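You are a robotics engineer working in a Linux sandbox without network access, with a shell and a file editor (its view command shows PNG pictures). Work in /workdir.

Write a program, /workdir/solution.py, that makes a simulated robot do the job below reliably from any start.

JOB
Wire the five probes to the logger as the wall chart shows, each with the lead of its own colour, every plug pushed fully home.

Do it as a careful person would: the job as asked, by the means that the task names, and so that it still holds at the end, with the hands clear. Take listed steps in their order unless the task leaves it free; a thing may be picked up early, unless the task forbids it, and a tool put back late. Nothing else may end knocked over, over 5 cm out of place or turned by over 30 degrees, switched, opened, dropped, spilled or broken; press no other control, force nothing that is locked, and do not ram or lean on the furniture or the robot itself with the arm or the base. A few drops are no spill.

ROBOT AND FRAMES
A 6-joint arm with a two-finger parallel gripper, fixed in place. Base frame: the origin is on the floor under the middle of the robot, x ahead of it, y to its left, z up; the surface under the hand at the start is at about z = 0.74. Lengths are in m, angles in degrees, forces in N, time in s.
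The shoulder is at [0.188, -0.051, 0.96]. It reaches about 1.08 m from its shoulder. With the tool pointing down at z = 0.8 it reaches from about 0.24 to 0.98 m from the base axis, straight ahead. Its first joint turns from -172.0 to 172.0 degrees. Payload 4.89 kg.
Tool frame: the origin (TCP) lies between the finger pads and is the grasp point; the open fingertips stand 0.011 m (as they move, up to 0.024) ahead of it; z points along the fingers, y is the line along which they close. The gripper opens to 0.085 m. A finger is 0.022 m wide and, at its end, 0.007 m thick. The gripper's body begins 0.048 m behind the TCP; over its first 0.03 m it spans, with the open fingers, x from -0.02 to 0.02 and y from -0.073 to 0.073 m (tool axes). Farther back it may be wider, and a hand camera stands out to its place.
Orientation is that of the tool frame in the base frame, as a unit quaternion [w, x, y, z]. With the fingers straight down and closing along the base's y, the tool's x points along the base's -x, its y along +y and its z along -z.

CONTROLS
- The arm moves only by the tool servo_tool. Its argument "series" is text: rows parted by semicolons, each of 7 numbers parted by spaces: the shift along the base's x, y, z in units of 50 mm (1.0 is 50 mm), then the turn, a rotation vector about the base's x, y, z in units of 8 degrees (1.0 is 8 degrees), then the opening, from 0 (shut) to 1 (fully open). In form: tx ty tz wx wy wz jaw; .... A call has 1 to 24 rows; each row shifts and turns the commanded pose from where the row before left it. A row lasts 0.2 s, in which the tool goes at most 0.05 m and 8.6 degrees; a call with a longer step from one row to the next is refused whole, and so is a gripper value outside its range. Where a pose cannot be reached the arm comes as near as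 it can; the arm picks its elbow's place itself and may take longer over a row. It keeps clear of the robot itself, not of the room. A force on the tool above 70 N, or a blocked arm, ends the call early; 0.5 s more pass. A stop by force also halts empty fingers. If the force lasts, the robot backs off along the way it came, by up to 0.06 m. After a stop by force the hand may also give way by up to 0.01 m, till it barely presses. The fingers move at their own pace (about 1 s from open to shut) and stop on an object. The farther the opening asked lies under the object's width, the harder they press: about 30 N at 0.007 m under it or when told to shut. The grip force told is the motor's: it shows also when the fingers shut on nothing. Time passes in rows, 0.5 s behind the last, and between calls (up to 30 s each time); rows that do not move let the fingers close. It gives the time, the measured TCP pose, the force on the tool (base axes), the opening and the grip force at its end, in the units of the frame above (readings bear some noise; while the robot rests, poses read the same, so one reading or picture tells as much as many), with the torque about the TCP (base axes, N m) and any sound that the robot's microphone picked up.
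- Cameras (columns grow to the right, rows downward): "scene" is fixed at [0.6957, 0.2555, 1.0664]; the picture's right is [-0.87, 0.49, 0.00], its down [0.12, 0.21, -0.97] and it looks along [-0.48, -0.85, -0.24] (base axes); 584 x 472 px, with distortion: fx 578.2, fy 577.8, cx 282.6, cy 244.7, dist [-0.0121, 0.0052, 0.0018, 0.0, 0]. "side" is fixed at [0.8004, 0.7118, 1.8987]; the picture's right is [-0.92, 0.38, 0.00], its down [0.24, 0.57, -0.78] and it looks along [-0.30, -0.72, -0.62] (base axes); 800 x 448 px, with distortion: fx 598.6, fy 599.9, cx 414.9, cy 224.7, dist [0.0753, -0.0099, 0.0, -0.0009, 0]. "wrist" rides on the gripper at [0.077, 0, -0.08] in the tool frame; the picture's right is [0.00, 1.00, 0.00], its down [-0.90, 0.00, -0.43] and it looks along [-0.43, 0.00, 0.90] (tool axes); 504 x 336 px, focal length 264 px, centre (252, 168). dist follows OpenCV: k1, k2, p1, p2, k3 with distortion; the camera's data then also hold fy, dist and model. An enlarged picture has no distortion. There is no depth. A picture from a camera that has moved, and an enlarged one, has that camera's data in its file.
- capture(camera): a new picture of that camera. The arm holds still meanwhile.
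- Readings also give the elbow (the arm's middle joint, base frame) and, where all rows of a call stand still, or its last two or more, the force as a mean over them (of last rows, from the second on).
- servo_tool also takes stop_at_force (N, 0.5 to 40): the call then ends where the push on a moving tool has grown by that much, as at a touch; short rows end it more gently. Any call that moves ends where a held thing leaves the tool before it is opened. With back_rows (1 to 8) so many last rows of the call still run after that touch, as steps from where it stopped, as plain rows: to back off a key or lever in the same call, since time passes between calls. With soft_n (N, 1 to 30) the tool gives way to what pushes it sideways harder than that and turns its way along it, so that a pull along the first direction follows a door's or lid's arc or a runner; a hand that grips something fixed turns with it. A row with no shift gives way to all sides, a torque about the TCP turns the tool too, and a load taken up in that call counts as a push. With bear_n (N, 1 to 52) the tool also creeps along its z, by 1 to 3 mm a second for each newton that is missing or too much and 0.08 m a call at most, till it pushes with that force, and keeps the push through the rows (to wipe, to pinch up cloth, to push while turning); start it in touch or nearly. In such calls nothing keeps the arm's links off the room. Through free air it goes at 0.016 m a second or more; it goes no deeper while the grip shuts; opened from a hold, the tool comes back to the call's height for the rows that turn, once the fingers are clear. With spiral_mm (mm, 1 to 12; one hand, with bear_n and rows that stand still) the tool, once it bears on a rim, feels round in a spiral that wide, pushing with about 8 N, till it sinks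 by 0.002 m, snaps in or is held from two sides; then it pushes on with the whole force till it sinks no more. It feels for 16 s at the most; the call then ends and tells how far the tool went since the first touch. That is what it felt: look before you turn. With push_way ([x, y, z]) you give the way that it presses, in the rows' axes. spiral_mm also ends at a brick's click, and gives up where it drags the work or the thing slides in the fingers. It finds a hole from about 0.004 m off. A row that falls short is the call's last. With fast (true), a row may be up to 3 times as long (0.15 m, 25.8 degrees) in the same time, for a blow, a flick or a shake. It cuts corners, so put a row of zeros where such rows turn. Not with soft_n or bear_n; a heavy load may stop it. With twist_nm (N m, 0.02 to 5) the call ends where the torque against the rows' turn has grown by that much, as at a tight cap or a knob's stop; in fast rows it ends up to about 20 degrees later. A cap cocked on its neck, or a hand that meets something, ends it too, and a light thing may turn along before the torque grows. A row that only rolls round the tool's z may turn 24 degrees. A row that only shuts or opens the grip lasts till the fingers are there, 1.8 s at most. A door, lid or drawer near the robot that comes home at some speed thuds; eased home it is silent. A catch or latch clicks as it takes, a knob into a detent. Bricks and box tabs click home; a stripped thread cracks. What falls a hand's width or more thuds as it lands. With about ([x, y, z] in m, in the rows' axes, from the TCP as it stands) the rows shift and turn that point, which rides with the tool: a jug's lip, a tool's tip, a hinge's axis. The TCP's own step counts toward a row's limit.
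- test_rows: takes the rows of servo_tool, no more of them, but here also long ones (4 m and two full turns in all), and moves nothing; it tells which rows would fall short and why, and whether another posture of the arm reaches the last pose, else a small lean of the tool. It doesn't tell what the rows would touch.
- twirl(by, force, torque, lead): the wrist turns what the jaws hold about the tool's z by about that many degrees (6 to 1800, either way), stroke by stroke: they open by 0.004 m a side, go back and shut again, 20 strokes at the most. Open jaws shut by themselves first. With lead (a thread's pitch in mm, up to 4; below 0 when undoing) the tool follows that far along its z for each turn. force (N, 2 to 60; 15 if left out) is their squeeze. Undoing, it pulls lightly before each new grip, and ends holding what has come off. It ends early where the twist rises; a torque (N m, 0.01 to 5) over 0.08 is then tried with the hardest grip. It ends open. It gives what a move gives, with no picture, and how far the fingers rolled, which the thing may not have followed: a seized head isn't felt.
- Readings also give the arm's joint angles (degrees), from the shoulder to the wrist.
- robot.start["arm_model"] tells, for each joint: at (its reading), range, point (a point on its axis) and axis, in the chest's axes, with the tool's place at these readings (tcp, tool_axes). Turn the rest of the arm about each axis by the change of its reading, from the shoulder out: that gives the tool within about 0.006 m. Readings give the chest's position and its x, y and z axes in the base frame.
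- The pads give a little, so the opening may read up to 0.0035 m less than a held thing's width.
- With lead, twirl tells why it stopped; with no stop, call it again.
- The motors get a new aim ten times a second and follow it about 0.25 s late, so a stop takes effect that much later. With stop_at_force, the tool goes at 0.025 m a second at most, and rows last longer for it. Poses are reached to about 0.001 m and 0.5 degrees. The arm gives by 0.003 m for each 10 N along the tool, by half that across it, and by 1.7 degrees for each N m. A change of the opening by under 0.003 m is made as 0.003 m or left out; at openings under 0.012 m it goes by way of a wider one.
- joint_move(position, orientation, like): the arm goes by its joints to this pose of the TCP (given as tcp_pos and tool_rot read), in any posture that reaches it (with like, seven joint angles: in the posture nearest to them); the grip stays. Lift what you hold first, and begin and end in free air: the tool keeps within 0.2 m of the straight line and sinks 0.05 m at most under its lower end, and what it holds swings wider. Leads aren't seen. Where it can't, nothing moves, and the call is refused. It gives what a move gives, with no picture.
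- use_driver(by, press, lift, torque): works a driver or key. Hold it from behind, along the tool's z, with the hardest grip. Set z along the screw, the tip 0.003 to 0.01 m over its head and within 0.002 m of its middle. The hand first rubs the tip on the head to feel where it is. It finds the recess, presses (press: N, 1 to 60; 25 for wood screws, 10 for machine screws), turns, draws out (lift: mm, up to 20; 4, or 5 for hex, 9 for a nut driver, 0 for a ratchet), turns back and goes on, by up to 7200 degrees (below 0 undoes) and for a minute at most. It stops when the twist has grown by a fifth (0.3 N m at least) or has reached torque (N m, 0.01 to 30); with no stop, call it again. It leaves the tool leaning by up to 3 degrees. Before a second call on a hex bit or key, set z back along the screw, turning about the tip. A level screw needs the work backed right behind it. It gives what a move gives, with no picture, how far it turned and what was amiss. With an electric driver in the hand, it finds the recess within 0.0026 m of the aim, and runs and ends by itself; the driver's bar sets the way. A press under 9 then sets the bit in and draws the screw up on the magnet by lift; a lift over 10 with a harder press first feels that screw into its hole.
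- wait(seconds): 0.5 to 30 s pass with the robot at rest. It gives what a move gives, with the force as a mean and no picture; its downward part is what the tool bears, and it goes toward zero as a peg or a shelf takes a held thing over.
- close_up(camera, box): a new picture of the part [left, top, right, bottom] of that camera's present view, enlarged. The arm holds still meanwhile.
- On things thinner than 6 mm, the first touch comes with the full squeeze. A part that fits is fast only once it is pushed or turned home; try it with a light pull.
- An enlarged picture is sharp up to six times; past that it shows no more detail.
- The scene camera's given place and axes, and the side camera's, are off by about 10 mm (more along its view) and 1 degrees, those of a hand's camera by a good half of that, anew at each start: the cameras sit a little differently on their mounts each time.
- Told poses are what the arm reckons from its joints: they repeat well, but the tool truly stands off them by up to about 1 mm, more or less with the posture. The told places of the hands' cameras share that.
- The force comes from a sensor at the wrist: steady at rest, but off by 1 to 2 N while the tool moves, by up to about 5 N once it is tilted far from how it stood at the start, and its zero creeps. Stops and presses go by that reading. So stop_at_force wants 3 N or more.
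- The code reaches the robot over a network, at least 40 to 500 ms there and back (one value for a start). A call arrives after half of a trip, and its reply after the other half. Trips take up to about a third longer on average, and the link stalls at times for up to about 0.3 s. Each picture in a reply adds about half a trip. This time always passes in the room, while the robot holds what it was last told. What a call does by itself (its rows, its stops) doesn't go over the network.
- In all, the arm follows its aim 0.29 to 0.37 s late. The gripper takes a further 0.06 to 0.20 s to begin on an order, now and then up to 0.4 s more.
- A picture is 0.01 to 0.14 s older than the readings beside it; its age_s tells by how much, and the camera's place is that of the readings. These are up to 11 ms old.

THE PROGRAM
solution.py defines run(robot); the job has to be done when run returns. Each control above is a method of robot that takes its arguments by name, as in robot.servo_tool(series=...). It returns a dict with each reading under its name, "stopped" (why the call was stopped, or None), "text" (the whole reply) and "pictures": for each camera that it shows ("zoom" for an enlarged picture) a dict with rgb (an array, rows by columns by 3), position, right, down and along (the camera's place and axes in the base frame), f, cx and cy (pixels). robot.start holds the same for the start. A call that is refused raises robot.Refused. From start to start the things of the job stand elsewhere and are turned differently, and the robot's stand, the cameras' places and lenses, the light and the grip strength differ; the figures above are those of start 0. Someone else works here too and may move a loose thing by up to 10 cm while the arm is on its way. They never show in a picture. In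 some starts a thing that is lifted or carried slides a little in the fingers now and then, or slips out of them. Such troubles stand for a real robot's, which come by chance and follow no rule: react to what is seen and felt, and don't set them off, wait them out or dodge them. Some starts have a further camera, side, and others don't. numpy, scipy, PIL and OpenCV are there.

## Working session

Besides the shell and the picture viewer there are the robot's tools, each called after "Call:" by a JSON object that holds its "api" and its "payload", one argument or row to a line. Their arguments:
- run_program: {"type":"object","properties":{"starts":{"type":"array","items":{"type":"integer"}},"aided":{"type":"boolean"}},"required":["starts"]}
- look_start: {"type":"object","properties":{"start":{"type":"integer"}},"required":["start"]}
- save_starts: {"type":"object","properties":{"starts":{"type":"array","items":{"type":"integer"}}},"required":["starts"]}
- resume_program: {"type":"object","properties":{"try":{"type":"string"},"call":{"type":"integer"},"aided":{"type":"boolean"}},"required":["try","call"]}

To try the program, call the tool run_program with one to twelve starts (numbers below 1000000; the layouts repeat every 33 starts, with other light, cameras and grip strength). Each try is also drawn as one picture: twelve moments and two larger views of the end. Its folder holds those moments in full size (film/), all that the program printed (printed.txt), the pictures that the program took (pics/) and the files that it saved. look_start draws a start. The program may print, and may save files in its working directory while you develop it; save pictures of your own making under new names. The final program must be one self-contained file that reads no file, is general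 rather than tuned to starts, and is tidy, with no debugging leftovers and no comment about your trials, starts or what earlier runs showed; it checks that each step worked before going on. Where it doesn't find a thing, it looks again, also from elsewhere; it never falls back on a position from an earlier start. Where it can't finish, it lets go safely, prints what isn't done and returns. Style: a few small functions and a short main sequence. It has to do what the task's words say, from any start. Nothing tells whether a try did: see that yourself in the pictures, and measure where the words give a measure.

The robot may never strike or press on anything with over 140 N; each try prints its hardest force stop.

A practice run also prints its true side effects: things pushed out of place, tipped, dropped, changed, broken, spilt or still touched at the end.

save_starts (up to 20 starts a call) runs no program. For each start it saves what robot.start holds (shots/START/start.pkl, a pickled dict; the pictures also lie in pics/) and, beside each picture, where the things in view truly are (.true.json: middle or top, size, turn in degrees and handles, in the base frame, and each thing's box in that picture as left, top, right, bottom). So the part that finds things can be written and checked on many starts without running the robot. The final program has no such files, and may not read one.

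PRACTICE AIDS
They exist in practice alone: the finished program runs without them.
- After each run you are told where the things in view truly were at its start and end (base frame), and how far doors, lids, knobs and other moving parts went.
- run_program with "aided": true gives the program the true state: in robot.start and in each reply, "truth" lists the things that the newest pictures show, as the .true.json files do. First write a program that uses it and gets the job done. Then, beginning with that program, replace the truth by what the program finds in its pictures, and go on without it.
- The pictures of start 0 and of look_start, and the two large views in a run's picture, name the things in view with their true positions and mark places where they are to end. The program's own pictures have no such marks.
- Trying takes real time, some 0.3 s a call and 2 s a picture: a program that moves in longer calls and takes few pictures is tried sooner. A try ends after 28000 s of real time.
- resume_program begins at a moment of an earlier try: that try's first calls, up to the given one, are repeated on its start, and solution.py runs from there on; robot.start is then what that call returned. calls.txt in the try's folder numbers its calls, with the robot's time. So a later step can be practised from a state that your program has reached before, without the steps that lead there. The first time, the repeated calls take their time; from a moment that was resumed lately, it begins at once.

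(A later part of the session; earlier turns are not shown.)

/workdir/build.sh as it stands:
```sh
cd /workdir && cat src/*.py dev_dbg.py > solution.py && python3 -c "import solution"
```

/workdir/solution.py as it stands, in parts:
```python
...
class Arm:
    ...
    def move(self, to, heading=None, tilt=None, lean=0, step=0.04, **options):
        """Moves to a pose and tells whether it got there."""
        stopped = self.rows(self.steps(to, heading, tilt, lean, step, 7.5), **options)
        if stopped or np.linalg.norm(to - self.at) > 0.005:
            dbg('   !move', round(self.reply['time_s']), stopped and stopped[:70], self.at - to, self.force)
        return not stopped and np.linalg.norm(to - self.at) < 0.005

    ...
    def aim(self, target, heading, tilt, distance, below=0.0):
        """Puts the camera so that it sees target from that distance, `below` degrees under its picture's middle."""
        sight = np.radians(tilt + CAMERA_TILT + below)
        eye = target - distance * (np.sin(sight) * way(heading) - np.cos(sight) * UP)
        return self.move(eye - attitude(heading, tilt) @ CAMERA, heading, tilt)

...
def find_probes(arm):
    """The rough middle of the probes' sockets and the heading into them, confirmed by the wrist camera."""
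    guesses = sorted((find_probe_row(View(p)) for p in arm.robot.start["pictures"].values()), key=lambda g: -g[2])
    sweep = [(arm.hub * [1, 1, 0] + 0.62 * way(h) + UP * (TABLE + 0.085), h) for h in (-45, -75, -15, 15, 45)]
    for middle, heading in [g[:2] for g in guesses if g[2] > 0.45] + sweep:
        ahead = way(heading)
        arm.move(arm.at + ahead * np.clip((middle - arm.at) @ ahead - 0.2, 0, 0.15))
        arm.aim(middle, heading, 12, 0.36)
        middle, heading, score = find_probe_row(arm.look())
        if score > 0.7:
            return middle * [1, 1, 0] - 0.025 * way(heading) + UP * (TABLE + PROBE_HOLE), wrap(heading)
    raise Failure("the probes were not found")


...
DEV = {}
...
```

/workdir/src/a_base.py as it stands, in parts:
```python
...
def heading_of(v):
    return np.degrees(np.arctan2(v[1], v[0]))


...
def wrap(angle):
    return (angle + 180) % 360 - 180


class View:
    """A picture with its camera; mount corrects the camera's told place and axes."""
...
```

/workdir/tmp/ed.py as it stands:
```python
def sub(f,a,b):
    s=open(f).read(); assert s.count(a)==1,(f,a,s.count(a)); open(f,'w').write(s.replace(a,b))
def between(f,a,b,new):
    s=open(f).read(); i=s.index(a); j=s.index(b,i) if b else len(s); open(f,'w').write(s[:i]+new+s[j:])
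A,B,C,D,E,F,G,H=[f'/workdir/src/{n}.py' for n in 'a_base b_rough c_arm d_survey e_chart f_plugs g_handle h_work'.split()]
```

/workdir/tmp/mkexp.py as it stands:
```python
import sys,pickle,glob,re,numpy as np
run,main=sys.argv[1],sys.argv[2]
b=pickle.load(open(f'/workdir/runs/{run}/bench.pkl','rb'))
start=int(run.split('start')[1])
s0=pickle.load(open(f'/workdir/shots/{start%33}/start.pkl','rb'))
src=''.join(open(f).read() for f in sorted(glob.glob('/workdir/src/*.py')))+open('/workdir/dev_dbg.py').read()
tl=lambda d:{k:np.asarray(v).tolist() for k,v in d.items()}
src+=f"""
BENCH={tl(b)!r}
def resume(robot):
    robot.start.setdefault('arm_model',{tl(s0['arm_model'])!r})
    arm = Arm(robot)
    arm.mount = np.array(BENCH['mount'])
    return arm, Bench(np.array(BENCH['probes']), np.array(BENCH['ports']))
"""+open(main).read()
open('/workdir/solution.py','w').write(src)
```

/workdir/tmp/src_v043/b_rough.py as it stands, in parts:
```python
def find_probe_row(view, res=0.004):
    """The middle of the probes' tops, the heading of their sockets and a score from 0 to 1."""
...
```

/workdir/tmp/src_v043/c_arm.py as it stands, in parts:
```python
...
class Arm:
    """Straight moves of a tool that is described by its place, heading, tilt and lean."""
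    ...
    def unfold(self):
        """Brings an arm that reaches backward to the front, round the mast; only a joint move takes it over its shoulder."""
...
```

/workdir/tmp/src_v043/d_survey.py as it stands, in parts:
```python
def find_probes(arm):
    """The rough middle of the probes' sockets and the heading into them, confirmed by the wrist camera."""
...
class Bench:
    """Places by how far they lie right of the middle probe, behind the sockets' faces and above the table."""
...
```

View /workdir/runs/049_start54/film.png

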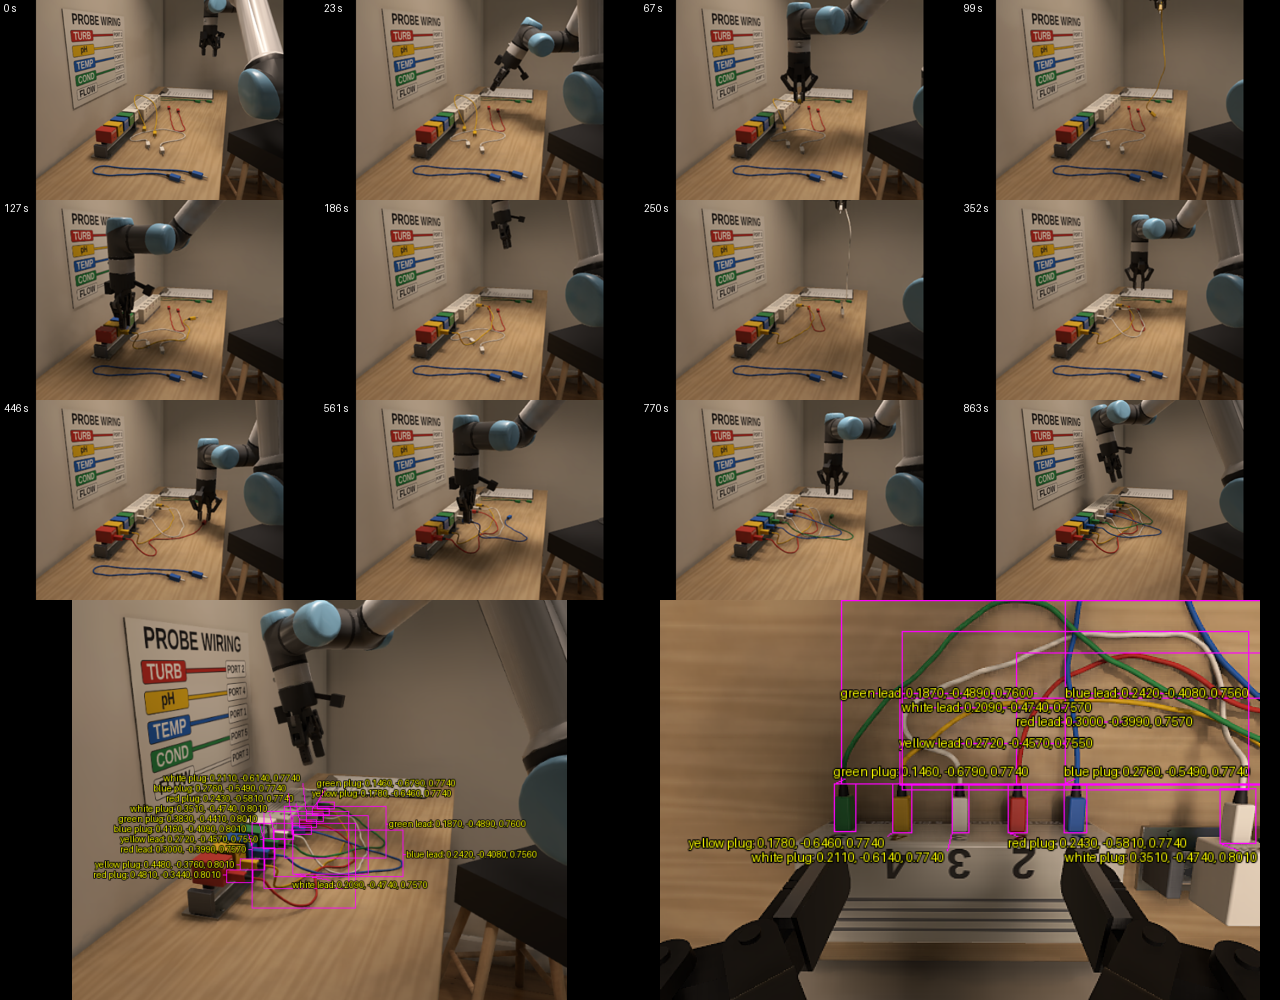

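```bash
cd /workdir && cat > tmp/rough.py <<'EOF'
import sys,pickle,glob,json,os,numpy as np
from PIL import Image
exec(''.join(open(f).read() for f in sorted(glob.glob('/workdir/src/*.py')))+open('/workdir/dev_dbg.py').read())
from multiprocessing import Pool
def load(f):
    j=json.load(open(f[:-4]+'.json')); j['rgb']=np.array(Image.open(f).convert('RGB')); return j
def one(f):
    d=os.path.dirname(f); b=pickle.load(open(f,'rb')); bench=Bench(b['probes'],b['ports']); out=[]
    for p in sorted(glob.glob(d+'/pics/000_*.png')):
        m,h,s=find_probe_row(View(load(p)))
        if m is None: out.append(p[-9:-4]+' -'); continue
        e=np.linalg.norm((m-bench.origin-0.025*bench.ahead)[:2]); dh=wrap(h-bench.heading)
        out.append(f"{p[-9:-4]} s{s:.2f} {e:.2f} {dh:.0f}"+(' BAD' if s>0.45 and (e>0.1 or abs(dh)>25) else ''))
    return d.split('/')[-1]+' '+' | '.join(out)+f' | bearing {wrap(bench.heading-heading_of(bench.origin-np.array([0.188,-0.051,0]))):.0f}'
with Pool(6) as P:
    for l in P.map(one,sorted(glob.glob('/workdir/runs/04[1239]_*/bench.pkl'))): print(l)
EOF
cat runs/049_start54/pics/000_scene.json | head -c 600; echo; nproc; python3 tmp/rough.py
```

```text
{"position": [0.6713, 0.263, 1.104], "right": [-0.8849, 0.4658, 0.0], "down": [0.1376, 0.2615, -0.9553], "along": [-0.445, -0.8454, -0.2955], "f": 560.7, "cx": 282.6, "cy": 244.7, "fy": 560.3, "dist": [-0.0121, 0.0052, 0.0018, 0.0, 0], "model": "radial", "age_s": 0.052}
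2
041_start1007 scene s0.96 0.04 0 | _side s0.98 0.00 0 | wrist - | bearing 24
041_start38 scene s0.97 0.00 3 | _side s0.94 0.01 -0 | wrist s0.71 0.02 -15 | bearing 25
041_start39 scene s0.98 0.02 3 | _side s0.97 0.02 0 | wrist s0.96 0.01 -6 | bearing 10
041_start68 scene s0.84 0.07 -0 | _side s0.97 0.01 -3 | wrist - | bearing 9
042_start34 scene s0.98 0.02 -3 | _side s0.97 0.01 -3 | wrist - | bearing 18
042_start36 scene s0.96 0.01 -0 | _side s0.86 0.02 3 | wrist - | bearing 4
042_start41 scene s0.97 0.01 -0 | _side s0.98 0.02 -0 | wrist s0.98 0.01 -0 | bearing 22
042_start42 scene s0.97 0.04 -0 | _side s0.92 0.01 -3 | wrist s0.96 0.01 -3 | bearing 24
042_start43 scene s0.98 0.03 0 | _side s0.98 0.00 0 | wrist s0.98 0.02 0 | bearing 17
042_start47 scene s0.99 0.01 0 | _side s0.99 0.01 0 | wrist - | bearing 14
043_start45 scene s0.97 0.01 3 | _side s0.97 0.02 3 | wrist s0.97 0.01 -3 | bearing 18
043_start48 scene s0.98 0.02 3 | _side s0.98 0.01 3 | wrist - | bearing 18
043_start49 scene s0.96 0.03 3 | _side s0.89 0.03 0 | wrist s0.95 0.00 -3 | bearing 11
043_start51 scene s0.74 0.01 -0 | _side s0.98 0.00 -3 | wrist s0.96 0.00 -3 | bearing 19
043_start52 scene s0.97 0.03 -3 | _side s0.98 0.01 3 | wrist - | bearing 5
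043_start55 scene s0.99 0.03 3 | _side s0.99 0.01 -0 | wrist s0.67 0.03 18 | bearing 10
043_start56 scene s0.95 0.01 -3 | _side s0.98 0.01 0 | wrist - | bearing 22
043_start57 scene s0.99 0.01 -0 | _side s0.97 0.01 -3 | wrist s0.96 0.01 -0 | bearing 10
043_start58 scene s0.95 0.06 -3 | _side s0.98 0.01 -3 | wrist s0.98 0.01 0 | bearing 12
043_start70 scene s0.98 0.03 0 | _side s0.96 0.01 0 | wrist - | bearing 27
043_start79 scene s0.96 0.01 3 | _side s0.98 0.01 0 | wrist s0.97 0.00 0 | bearing 20
043_start86 scene s0.97 0.01 0 | _side s0.98 0.02 -3 | wrist - | bearing 20
049_start103 scene s0.99 0.02 0 | _side s0.98 0.01 -3 | wrist s0.99 0.00 0 | bearing 27
049_start112 scene s0.99 0.02 -0 | _side s0.81 0.02 -0 | wrist - | bearing 20
049_start54 scene s0.98 0.01 -0 | _side s0.99 0.01 -0 | wrist - | bearing 12
049_start59 scene s0.93 0.01 0 | _side s0.99 0.02 0 | wrist - | bearing 15
049_start60 scene s0.98 0.02 -3 | _side s0.88 0.03 6 | wrist s0.98 0.01 -3 | bearing 4
049_start62 scene s0.98 0.01 0 | _side s0.98 0.02 0 | wrist s0.97 0.01 3 | bearing 12
049_start64 scene s0.97 0.02 3 | _side s0.98 0.01 -3 | wrist - | bearing 11
049_start65 scene s0.99 0.02 -0 | _side s0.95 0.00 3 | wrist - | bearing 25
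049_start84 scene s0.97 0.01 3 | _side s0.93 0.00 0 | wrist s0.89 0.01 3 | bearing 18
049_start90 scene s0.93 0.02 -0 | _side s0.97 0.01 -0 | wrist - | bearing 10
049_start96 scene s0.76 0.10 3 | _side s0.99 0.01 -0 | wrist - | bearing 17
049_start99 scene s0.99 0.01 0 | _side s0.84 0.06 0 | wrist s0.96 0.01 -3 | bearing 12
```

```bash
cd /workdir && cat > tmp/main_f.py <<'EOF'
def run(robot):
    arm = Arm(robot)
    print(arm.at, arm.joints, arm.heading)
    old = arm.rows
    def rows(steps, **o):
        r = old(steps, **o)
        print(len(steps), arm.at, arm.joints, round(arm.heading), [l for l in arm.reply['text'].split('\n') if 'row' in l])
        return r
    arm.rows = rows
    arm.unfold()
    print(find_probes(arm))
EOF
python3 tmp/mkexp.py 049_start54 tmp/main_f.py; python3 - <<'EOF'
import pickle,glob,numpy as np
for f in sorted(glob.glob('/workdir/shots/*/start.pkl'),key=lambda f:int(f.split('/')[-2])):
    s=pickle.load(open(f,'rb')); print(f.split('/')[-2],np.round(s['tcp_pos'],2).tolist(),round(s['joint angles'][3]),end=' | ')
EOF
```

```text
0 [-0.1, -0.77, 1.04] 48 | 1 [0.52, -0.21, 1.06] 102 | 2 [-0.0, -0.48, 1.01] 110 | 3 [0.44, -0.39, 1.01] 100 | 4 [-0.22, -0.74, 1.11] 30 | 5 [-0.04, -0.56, 1.08] 90 | 6 [-0.07, -0.77, 1.07] 44 | 7 [0.34, -0.41, 1.0] 110 | 8 [0.11, -0.49, 1.08] 101 | 9 [0.4, -0.5, 1.1] 81 | 10 [0.5, -0.28, 1.02] 104 | 11 [0.19, -0.46, 1.02] 109 | 12 [0.35, -0.27, 1.01] 122 | 13 [0.21, -0.48, 1.04] 104 | 14 [-0.05, -0.56, 1.05] 93 | 15 [0.06, -0.47, 1.11] 101 | 16 [-0.2, -0.75, 0.98] 53 | 17 [-0.03, -0.55, 1.04] 96 | 18 [0.46, -0.22, 1.11] 101 | 19 [-0.0, -0.48, 1.04] 107 | 20 [0.27, -0.56, 1.05] 88 | 21 [0.19, -0.39, 1.01] 120 | 22 [0.12, -0.49, 1.01] 108 | 23 [0.16, -0.6, 1.06] 85 | 24 [-0.01, -0.56, 1.05] 94 | 25 [0.39, -0.3,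 1.11] 102 | 26 [0.1, -0.51, 1.06] 101 | 27 [0.19, -0.42, 1.07] 108 | 28 [0.43, -0.15, 1.02] 120 | 29 [-0.22, -0.74, 1.11] 30 | 30 [-0.14, -0.36, 1.11] 79 | 31 [0.05, -0.49, 1.02] 109 | 32 [0.03, -0.48, 1.05] 106 | 35 [0.53, -0.29, 1.09] 90 | 44 [-0.24, -0.74, 1.11] 29 | 53 [-0.14, -0.36, 1.11] 79 | 63 [0.46, -0.18, 1.08] 107 | 1000 [0.07, -0.44, 1.03] 113 | 1001 [0.34, -0.35, 1.09] 106 | 1002 [0.47, -0.38, 1.03] 98 | 1003 [0.13, -0.52, 1.06] 100 | 1004 [0.26, -0.47, 1.11] 94 | 1005 [0.52, -0.37, 1.11] 82 | 1006 [0.48, -0.16, 1.11] 103 | 1007 [-0.14, -0.36, 1.11] 79 | 1008 [0.19, -0.42, 1.03] 114 | 1009 [0.43, -0.18, 1.05] 114 | 1010 [0.08, -0.49, 1.05] 105 | 1011 [0.31, -0.31, 1.06] 116 | 1012 [-0.16, -0.76, 0.98] 54 | 1013 [0.43, -0.46, 1.06] 89 | 1014 [0.43, -0.12, 1.1] 111 | 1015 [0.01, -0.52, 1.02] 104 | 
```

Call:
{"api": "run_program", "payload": {
  "starts": [54],
  "aided": true
}}

```text
start 54: the program ran to its end; ended at 11 s after 9 calls; force stops 0; side effects: none; picture: runs/058_start54/film.png
truly, at the start (base frame, m): red lead middle [0.169, -0.51, 0.743]; red plug middle [0.111, -0.666, 0.746], turned -126.0 degrees; red plug middle [0.095, -0.608, 0.746], turned -112.0 degrees; yellow lead middle [0.279, -0.565, 0.79]; yellow plug middle [0.315, -0.425, 0.747], turned -119.0 degrees; yellow plug middle [0.329, -0.483, 0.746], turned 128.0 degrees; blue lead middle [0.471, -0.241, 0.743]; blue plug middle [0.337, -0.14, 0.746], turned 131.0 degrees; blue plug middle [0.395, -0.157, 0.746], turned 94.0 degrees; green lead middle [-0.016, -0.773, 0.743]; green plug middle [-0.13, -0.651, 0.746], turned 128.0 degrees; green plug middle [-0.077, -0.679, 0.746], turned 69.0 degrees; white lead middle [0.309, -0.407, 0.743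]; white plug middle [0.354, -0.301, 0.746], turned 110.0 degrees; white plug middle [0.375, -0.357, 0.746], turned -93.0 degrees; clipboard middle [-0.141, -0.877, 0.749], turned -131.0 degrees
truly, at the end (base frame, m): red lead middle [0.169, -0.51, 0.743]; red plug middle [0.111, -0.666, 0.746], turned -126.0 degrees; red plug middle [0.095, -0.608, 0.746], turned -112.0 degrees; yellow lead middle [0.279, -0.565, 0.79]; yellow plug middle [0.315, -0.425, 0.747], turned -119.0 degrees; yellow plug middle [0.329, -0.483, 0.746], turned 128.0 degrees; blue lead middle [0.471, -0.241, 0.743]; blue plug middle [0.337, -0.14, 0.746], turned 131.0 degrees; blue plug middle [0.395, -0.157, 0.746], turned 94.0 degrees; green lead middle [-0.016, -0.773, 0.743]; green plug middle [-0.13, -0.651, 0.746], turned 128.0 degrees; green plug middle [-0.077, -0.679, 0.746], turned 69.0 degrees; white lead middle [0.309, -0.407, 0.743]; white plug middle [0.354, -0.301, 0.746], turned 110.0 degrees; white plug middle [0.375, -0.357, 0.746], turned -93.0 degrees
[-0.1941 -0.7518  0.9833] [-118.4, 43.4, 0.0, 53.0, 96.5, 90.0, -118.4] -0.0
1 [-0.1822 -0.7629  0.9837] [-117.2, 44.7, 0.0, 50.7, 95.4, 90.0, -117.2] 0 []
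17 [-0.1636 -0.7483  0.9859] [-116.7, 41.2, 0.0, 56.4, 97.8, 89.5, -115.1] -2 ["out of reach, approached as far as the arm can: row 1 (row 1: the arm would meet the robot's body; short by 0.016 m and 1.0 degrees)"]
1 [-0.1574 -0.7543  0.9858] [-116.1, 41.9, 0.0, 55.2, 97.2, 89.5, -114.5] -2 []
17 [-0.1455 -0.7455  0.987 ] [-115.6, 40.2, 0.0, 57.8, 97.7, 89.5, -113.0] -3 ["out of reach, approached as far as the arm can: row 1 (row 1: the arm would meet the robot's body; short by 0.023 m and 2.0 degrees)"]
1 [-0.1179 -0.7718  0.9868] [-112.8, 43.4, 0.0, 52.3, 95.3, 89.6, -110.3] -3 []
17 [ 0.4085 -0.3478  1.0479] [-62.4, -6.9, 0.0, 114.4, 119.2, 86.7, -16.8] -45 []
(array([ 0.4199, -0.4156,  0.801 ]), -42)
```

```bash
cd /workdir && python3 - <<'EOF'
exec(open('tmp/ed.py').read())
sub(B,'''        arm.move(arm.at + ahead * np.clip((middle - arm.at) @ ahead - 0.2, 0, 0.15))
        arm.aim(middle, heading, 12, 0.36)
''','''        for gap in (0.2, 0.15, 0.1):
            arm.move(arm.at + ahead * np.clip((middle - arm.at) @ ahead - gap, 0, 0.15))
            if arm.aim(middle, heading, 12, 0.36):
                break
''')
EOF
cat > final.py <<'EOF'
import glob,re
lines=''.join(open(f).read() for f in sorted(glob.glob('/workdir/src/*.py'))).split('\n')
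out=[]
for l in lines:
    if re.search(r'\b(dbg|dev_\w+)\(|DEV\[',l):
        if out[-1].rstrip().endswith(':') and out[-1].strip().startswith('if stopped or'): out.pop()
        continue
    out.append(l)
open('/workdir/solution.py','w').write('\n'.join(out))
EOF
python3 final.py && python3 -c "import solution" && python3 -m pyflakes solution.py; grep -n "dbg\|dev_\|DEV\|show(" solution.py; wc -l solution.py; python3 tmp/mkexp.py 049_start54 tmp/main_f.py
```

```text
927 solution.pyTraceback (most recent call last):
  File "<stdin>", line 2, in <module>
  File "<string>", line 2, in sub
AssertionError: ('/workdir/src/b_rough.py', '        arm.move(arm.at + ahead * np.clip((middle - arm.at) @ ahead - 0.2, 0, 0.15))\n        arm.aim(middle, heading, 12, 0.36)\n', 0)
python3.13: No module named pyflakes
```

Call:
{"api": "run_program", "payload": {
  "starts": [54,44,1012,59],
  "aided": true
}}

```text
start 54: the program ran to its end; ended at 11 s after 9 calls; force stops 0; side effects: none; picture: runs/059_start54/film.png
truly, at the start (base frame, m): red lead middle [0.169, -0.51, 0.743]; red plug middle [0.111, -0.666, 0.746], turned -126.0 degrees; red plug middle [0.095, -0.608, 0.746], turned -112.0 degrees; yellow lead middle [0.279, -0.565, 0.79]; yellow plug middle [0.315, -0.425, 0.747], turned -119.0 degrees; yellow plug middle [0.329, -0.483, 0.746], turned 128.0 degrees; blue lead middle [0.471, -0.241, 0.743]; blue plug middle [0.337, -0.14, 0.746], turned 131.0 degrees; blue plug middle [0.395, -0.157, 0.746], turned 94.0 degrees; green lead middle [-0.016, -0.773, 0.743]; green plug middle [-0.13, -0.651, 0.746], turned 128.0 degrees; green plug middle [-0.077, -0.679, 0.746], turned 69.0 degrees; white lead middle [0.309, -0.407,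 0.743]; white plug middle [0.354, -0.301, 0.746], turned 110.0 degrees; white plug middle [0.375, -0.357, 0.746], turned -93.0 degrees; clipboard middle [-0.141, -0.877, 0.749], turned -131.0 degrees
truly, at the end (base frame, m): red lead middle [0.169, -0.51, 0.743]; red plug middle [0.111, -0.666, 0.746], turned -126.0 degrees; red plug middle [0.095, -0.608, 0.746], turned -112.0 degrees; yellow lead middle [0.279, -0.565, 0.79]; yellow plug middle [0.315, -0.425, 0.747], turned -119.0 degrees; yellow plug middle [0.329, -0.483, 0.746], turned 128.0 degrees; blue lead middle [0.471, -0.241, 0.743]; blue plug middle [0.337, -0.14, 0.746], turned 131.0 degrees; blue plug middle [0.395, -0.157, 0.746], turned 94.0 degrees; green lead middle [-0.016, -0.773, 0.743]; green plug middle [-0.13, -0.651, 0.746], turned 128.0 degrees; green plug middle [-0.077, -0.679, 0.746], turned 69.0 degrees; white lead middle [0.309, -0.407, 0.743]; white plug middle [0.354, -0.301, 0.746], turned 110.0 degrees; white plug middle [0.375, -0.357, 0.746], turned -93.0 degrees
[-0.1941 -0.7518  0.9833] [-118.4, 43.4, 0.0, 53.0, 96.5, 90.0, -118.4] -0.0
1 [-0.182  -0.763   0.9827] [-117.2, 44.7, 0.0, 50.8, 95.5, 90.0, -117.2] 0 []
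17 [-0.1636 -0.7482  0.9855] [-116.7, 41.2, 0.0, 56.5, 97.8, 89.5, -115.1] -2 ["out of reach, approached as far as the arm can: row 1 (row 1: the arm would meet the robot's body; short by 0.016 m and 1.0 degrees)"]
1 [-0.1572 -0.7543  0.9857] [-116.1, 41.9, 0.0, 55.2, 97.2, 89.5, -114.5] -2 []
17 [-0.1452 -0.7456  0.987 ] [-115.5, 40.2, 0.0, 57.8, 97.7, 89.5, -113.0] -3 ["out of reach, approached as far as the arm can: row 1 (row 1: the arm would meet the robot's body; short by 0.022 m and 2.0 degrees)"]
1 [-0.1181 -0.7719  0.9869] [-112.9, 43.4, 0.0, 52.3, 95.3, 89.5, -110.3] -3 []
17 [ 0.4085 -0.3478  1.0482] [-62.3, -6.9, 0.0, 114.3, 119.1, 86.9, -16.9] -45 []
(array([ 0.4199, -0.4156,  0.801 ]), -42)

start 44: the program ran to its end; ended at 7 s after 3 calls; force stops 0; side effects: none; picture: runs/059_start44/film.png
truly, at the start (base frame, m): red lead middle [0.239, -0.707, 0.744]; red plug middle [0.161, -0.855, 0.746], turned -58.0 degrees; red plug middle [0.155, -0.795, 0.746], turned 30.0 degrees; yellow lead middle [0.308, -0.634, 0.744]; yellow plug middle [0.457, -0.564, 0.746], turned 107.0 degrees; yellow plug middle [0.422, -0.594, 0.746], turned 153.0 degrees; blue lead middle [0.68, -0.436, 0.743]; blue plug middle [0.61, -0.306, 0.746], turned 146.0 degrees; blue plug middle [0.67, -0.317, 0.746], turned -114.0 degrees; green lead middle [0.137, -0.884, 0.743]; green plug middle [0.008, -0.796, 0.746], turned 173.0 degrees; green plug middle [0.066, -0.778, 0.746], turned 135.0 degrees; white lead middle [0.371, -0.501, 0.743]; white plug middle [0.429, -0.345, 0.746], turned 78.0 degrees; white plug middle [0.445, -0.403, 0.746], turned 61.0 degrees
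truly, at the end (base frame, m): red lead middle [0.239, -0.707, 0.744]; red plug middle [0.161, -0.855, 0.746], turned -58.0 degrees; red plug middle [0.155, -0.795, 0.746], turned 30.0 degrees; yellow lead middle [0.308, -0.634, 0.744]; yellow plug middle [0.457, -0.564, 0.746], turned 107.0 degrees; yellow plug middle [0.422, -0.594, 0.746], turned 153.0 degrees; blue lead middle [0.68, -0.436, 0.743]; blue plug middle [0.61, -0.306, 0.746], turned 146.0 degrees; blue plug middle [0.67, -0.317, 0.746], turned -114.0 degrees; green lead middle [0.137, -0.884, 0.743]; green plug middle [0.008, -0.796, 0.746], turned 173.0 degrees; green plug middle [0.066, -0.778, 0.746], turned 135.0 degrees; white lead middle [0.371, -0.501, 0.743]; white plug middle [0.429, -0.345, 0.746], turned 78.0 degrees; white plug middle [0.445, -0.403, 0.746], turned 61.0 degrees
[-0.2437 -0.7365  1.1126] [-122.1, 46.2, 0.0, 29.0, 75.1, 90.0, -122.0] -0.11459152082900069
4 [-0.1902 -0.789   1.112 ] [-116.9, 60.2, 0.0, 2.0, 62.5, 90.0, -116.9] 0 ['out of reach, approached as far as the arm can: row 3 (row 3: joint 3 at its end (1 is at the shoulder); short by 0.038 m and 0.0 degrees)']
18 [ 0.4255 -0.4663  1.0494] [-66.8, 7.2, 0.0, 99.8, 118.2, 85.7, -21.1] -45 []
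(array([ 0.4893, -0.5634,  0.801 ]), -45)

start 1012: the program ran to its end; ended at 6 s after 3 calls; force stops 0; side effects: none; picture: runs/059_start1012/film.png
truly, at the start (base frame, m): red lead middle [0.236, -0.632, 0.743]; red plug middle [0.09, -0.713, 0.746], turned -165.0 degrees; red plug middle [0.116, -0.659, 0.746], turned -154.0 degrees; yellow lead middle [0.181, -0.486, 0.743]; yellow plug middle [0.342, -0.442, 0.746], turned -12.0 degrees; yellow plug middle [0.303, -0.489, 0.746], turned 29.0 degrees; blue lead middle [0.667, -0.291, 0.743]; blue plug middle [0.537, -0.187, 0.746], turned 136.0 degrees; blue plug middle [0.597, -0.19, 0.746], turned 108.0 degrees; green lead middle [0.087, -0.813, 0.743]; green plug middle [-0.046, -0.712, 0.746], turned 153.0 degrees; green plug middle [0.014, -0.714, 0.746], turned 118.0 degrees; white lead middle [0.424, -0.45, 0.743]; white plug middle [0.555, -0.344, 0.746], turned 36.0 degrees; white plug middle [0.531, -0.399, 0.746], turned 5.0 degrees; clipboard middle [-0.071, -0.948, 0.749], turned -131.0 degrees
truly, at the end (base frame, m): red lead middle [0.236, -0.632, 0.743]; red plug middle [0.09, -0.713, 0.746], turned -165.0 degrees; red plug middle [0.116, -0.659, 0.746], turned -154.0 degrees; yellow lead middle [0.181, -0.486, 0.743]; yellow plug middle [0.342, -0.442, 0.746], turned -12.0 degrees; yellow plug middle [0.303, -0.489, 0.746], turned 29.0 degrees; blue lead middle [0.667, -0.291, 0.743]; blue plug middle [0.537, -0.187, 0.746], turned 136.0 degrees; blue plug middle [0.597, -0.19, 0.746], turned 108.0 degrees; green lead middle [0.087, -0.813, 0.743]; green plug middle [-0.046, -0.712, 0.746], turned 153.0 degrees; green plug middle [0.014, -0.714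, 0.746], turned 118.0 degrees; white lead middle [0.424, -0.45, 0.743]; white plug middle [0.555, -0.344, 0.746], turned 36.0 degrees; white plug middle [0.531, -0.399, 0.746], turned 5.0 degrees
[-0.1596 -0.7595  0.9829] [-115.9, 43.0, 0.0, 53.8, 96.8, 90.0, -115.9] -0.0
3 [-0.0928 -0.826   0.9834] [-109.6, 52.5, 0.0, 36.5, 89.0, 90.1, -109.6] 0 []
17 [ 0.4174 -0.4196  1.0482] [-65.4, 1.4, 0.0, 106.4, 119.5, 86.0, -19.9] -45 []
(array([ 0.4893, -0.4834,  0.801 ]), -45)

start 59: the program ran to its end; ended at 7 s after 3 calls; force stops 0; side effects: none; picture: runs/059_start59/film.png
truly, at the start (base frame, m): red lead middle [0.174, -0.594, 0.743]; red plug middle [0.119, -0.751, 0.746], turned -113.0 degrees; red plug middle [0.103, -0.693, 0.746], turned -112.0 degrees; yellow lead middle [0.232, -0.618, 0.743]; yellow plug middle [0.242, -0.452, 0.746], turned 83.0 degrees; yellow plug middle [0.273, -0.503, 0.746], turned 93.0 degrees; blue lead middle [0.594, -0.299, 0.743]; blue plug middle [0.43, -0.265, 0.746], turned 163.0 degrees; blue plug middle [0.485, -0.241, 0.746], turned 135.0 degrees; green lead middle [0.122, -0.94, 0.743]; green plug middle [0.051, -0.82, 0.746], turned 167.0 degrees; green plug middle [0.111, -0.828, 0.746], turned -113.0 degrees; white lead middle [0.327, -0.495, 0.743]; white plug middle [0.313, -0.328, 0.746], turned 88.0 degrees; white plug middle [0.343, -0.38, 0.746], turned 59.0 degrees; clipboard middle [-0.106, -0.983, 0.749], turned -131.0 degrees
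truly, at the end (base frame, m): red lead middle [0.174, -0.594, 0.743]; red plug middle [0.119, -0.751, 0.746], turned -113.0 degrees; red plug middle [0.103, -0.693, 0.746], turned -112.0 degrees; yellow lead middle [0.232, -0.618, 0.743]; yellow plug middle [0.242, -0.452, 0.746], turned 83.0 degrees; yellow plug middle [0.273, -0.503, 0.746], turned 93.0 degrees; blue lead middle [0.594, -0.299, 0.743]; blue plug middle [0.43, -0.265, 0.746], turned 163.0 degrees; blue plug middle [0.485, -0.241, 0.746], turned 135.0 degrees; green lead middle [0.122, -0.94, 0.743]; green plug middle [0.051, -0.82, 0.746], turned 167.0 degrees; green plug middle [0.111, -0.828, 0.746], turned -113.0 degrees; white lead middle [0.327, -0.495, 0.743]; white plug middle [0.313, -0.328, 0.746], turned 88.0 degrees; white plug middle [0.343, -0.38, 0.746], turned 59.0 degrees
[-0.212  -0.7464  1.0979] [-119.7, 44.6, 0.0, 34.1, 78.7, 90.0, -119.8] 0.11459163542044197
4 [-0.1476 -0.809   1.0972] [-113.6, 61.5, 0.0, 1.9, 63.5, 90.0, -113.7] 0 ['out of reach, approached as far as the arm can: row 3 (row 3: joint 3 at its end (1 is at the shoulder); short by 0.022 m and 0.0 degrees)']
17 [ 0.393  -0.4677  1.0484] [-70.1, 4.7, 0.0, 102.8, 118.6, 85.2, -24.7] -45 []
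(array([ 0.4573, -0.5314,  0.801 ]), -45)
```

```bash
cd /workdir && python3 - <<'EOF'
exec(open('tmp/ed.py').read())
sub(D,'''        arm.move(arm.at + ahead * np.clip((middle - arm.at) @ ahead - 0.2, 0, 0.15))
        arm.aim(middle, heading, 12, 0.36)
''','''        for gap in (0.2, 0.15, 0.1):
            arm.move(arm.at + ahead * np.clip((middle - arm.at) @ ahead - gap, 0, 0.15))
            if arm.aim(middle, heading, 12, 0.36):
                break
''')
EOF
python3 tmp/mkexp.py 049_start54 tmp/main_f.py
```

```text
(no output)
```

Call:
{"api": "run_program", "payload": {
  "starts": [54],
  "aided": true
}}

```text
start 54: the program ran to its end; ended at 8 s after 5 calls; force stops 0; side effects: none; picture: runs/060_start54/film.png
truly, at the start (base frame, m): red lead middle [0.169, -0.51, 0.743]; red plug middle [0.111, -0.666, 0.746], turned -126.0 degrees; red plug middle [0.095, -0.608, 0.746], turned -112.0 degrees; yellow lead middle [0.279, -0.565, 0.79]; yellow plug middle [0.315, -0.425, 0.747], turned -119.0 degrees; yellow plug middle [0.329, -0.483, 0.746], turned 128.0 degrees; blue lead middle [0.471, -0.241, 0.743]; blue plug middle [0.337, -0.14, 0.746], turned 131.0 degrees; blue plug middle [0.395, -0.157, 0.746], turned 94.0 degrees; green lead middle [-0.016, -0.773, 0.743]; green plug middle [-0.13, -0.651, 0.746], turned 128.0 degrees; green plug middle [-0.077, -0.679, 0.746], turned 69.0 degrees; white lead middle [0.309, -0.407, 0.743]; white plug middle [0.354, -0.301, 0.746], turned 110.0 degrees; white plug middle [0.375, -0.357, 0.746], turned -93.0 degrees; clipboard middle [-0.141, -0.877, 0.749], turned -131.0 degrees
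truly, at the end (base frame, m): red lead middle [0.169, -0.51, 0.743]; red plug middle [0.111, -0.666, 0.746], turned -126.0 degrees; red plug middle [0.095, -0.608, 0.746], turned -112.0 degrees; yellow lead middle [0.279, -0.565, 0.79]; yellow plug middle [0.315, -0.425, 0.747], turned -119.0 degrees; yellow plug middle [0.329, -0.483, 0.746], turned 128.0 degrees; blue lead middle [0.471, -0.241, 0.743]; blue plug middle [0.337, -0.14, 0.746], turned 131.0 degrees; blue plug middle [0.395, -0.157, 0.746], turned 94.0 degrees; green lead middle [-0.016, -0.773, 0.743]; green plug middle [-0.13, -0.651, 0.746], turned 128.0 degrees; green plug middle [-0.077, -0.679, 0.746], turned 69.0 degrees; white lead middle [0.309, -0.407, 0.743]; white plug middle [0.354, -0.301, 0.746], turned 110.0 degrees; white plug middle [0.375, -0.357, 0.746], turned -93.0 degrees
[-0.1941 -0.7518  0.9833] [-118.4, 43.4, 0.0, 53.0, 96.5, 90.0, -118.4] -0.0
1 [-0.182  -0.763   0.9827] [-117.2, 44.7, 0.0, 50.8, 95.5, 90.0, -117.2] 0 []
17 [-0.1636 -0.7482  0.9855] [-116.7, 41.2, 0.0, 56.5, 97.8, 89.5, -115.1] -2 ["out of reach, approached as far as the arm can: row 1 (row 1: the arm would meet the robot's body; short by 0.016 m and 1.0 degrees)"]
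2 [-0.1301 -0.7823  0.9859] [-113.4, 45.4, 0.0, 49.1, 94.6, 89.6, -111.8] -1 []
17 [ 0.3442 -0.338   1.0487] [-70.5, -14.8, 0.0, 120.2, 116.4, 85.0, -24.8] -45 []
(array([ 0.4199, -0.4156,  0.801 ]), -42)
```

```bash
cd /workdir && sh build.sh
```

```text
(no output)
```

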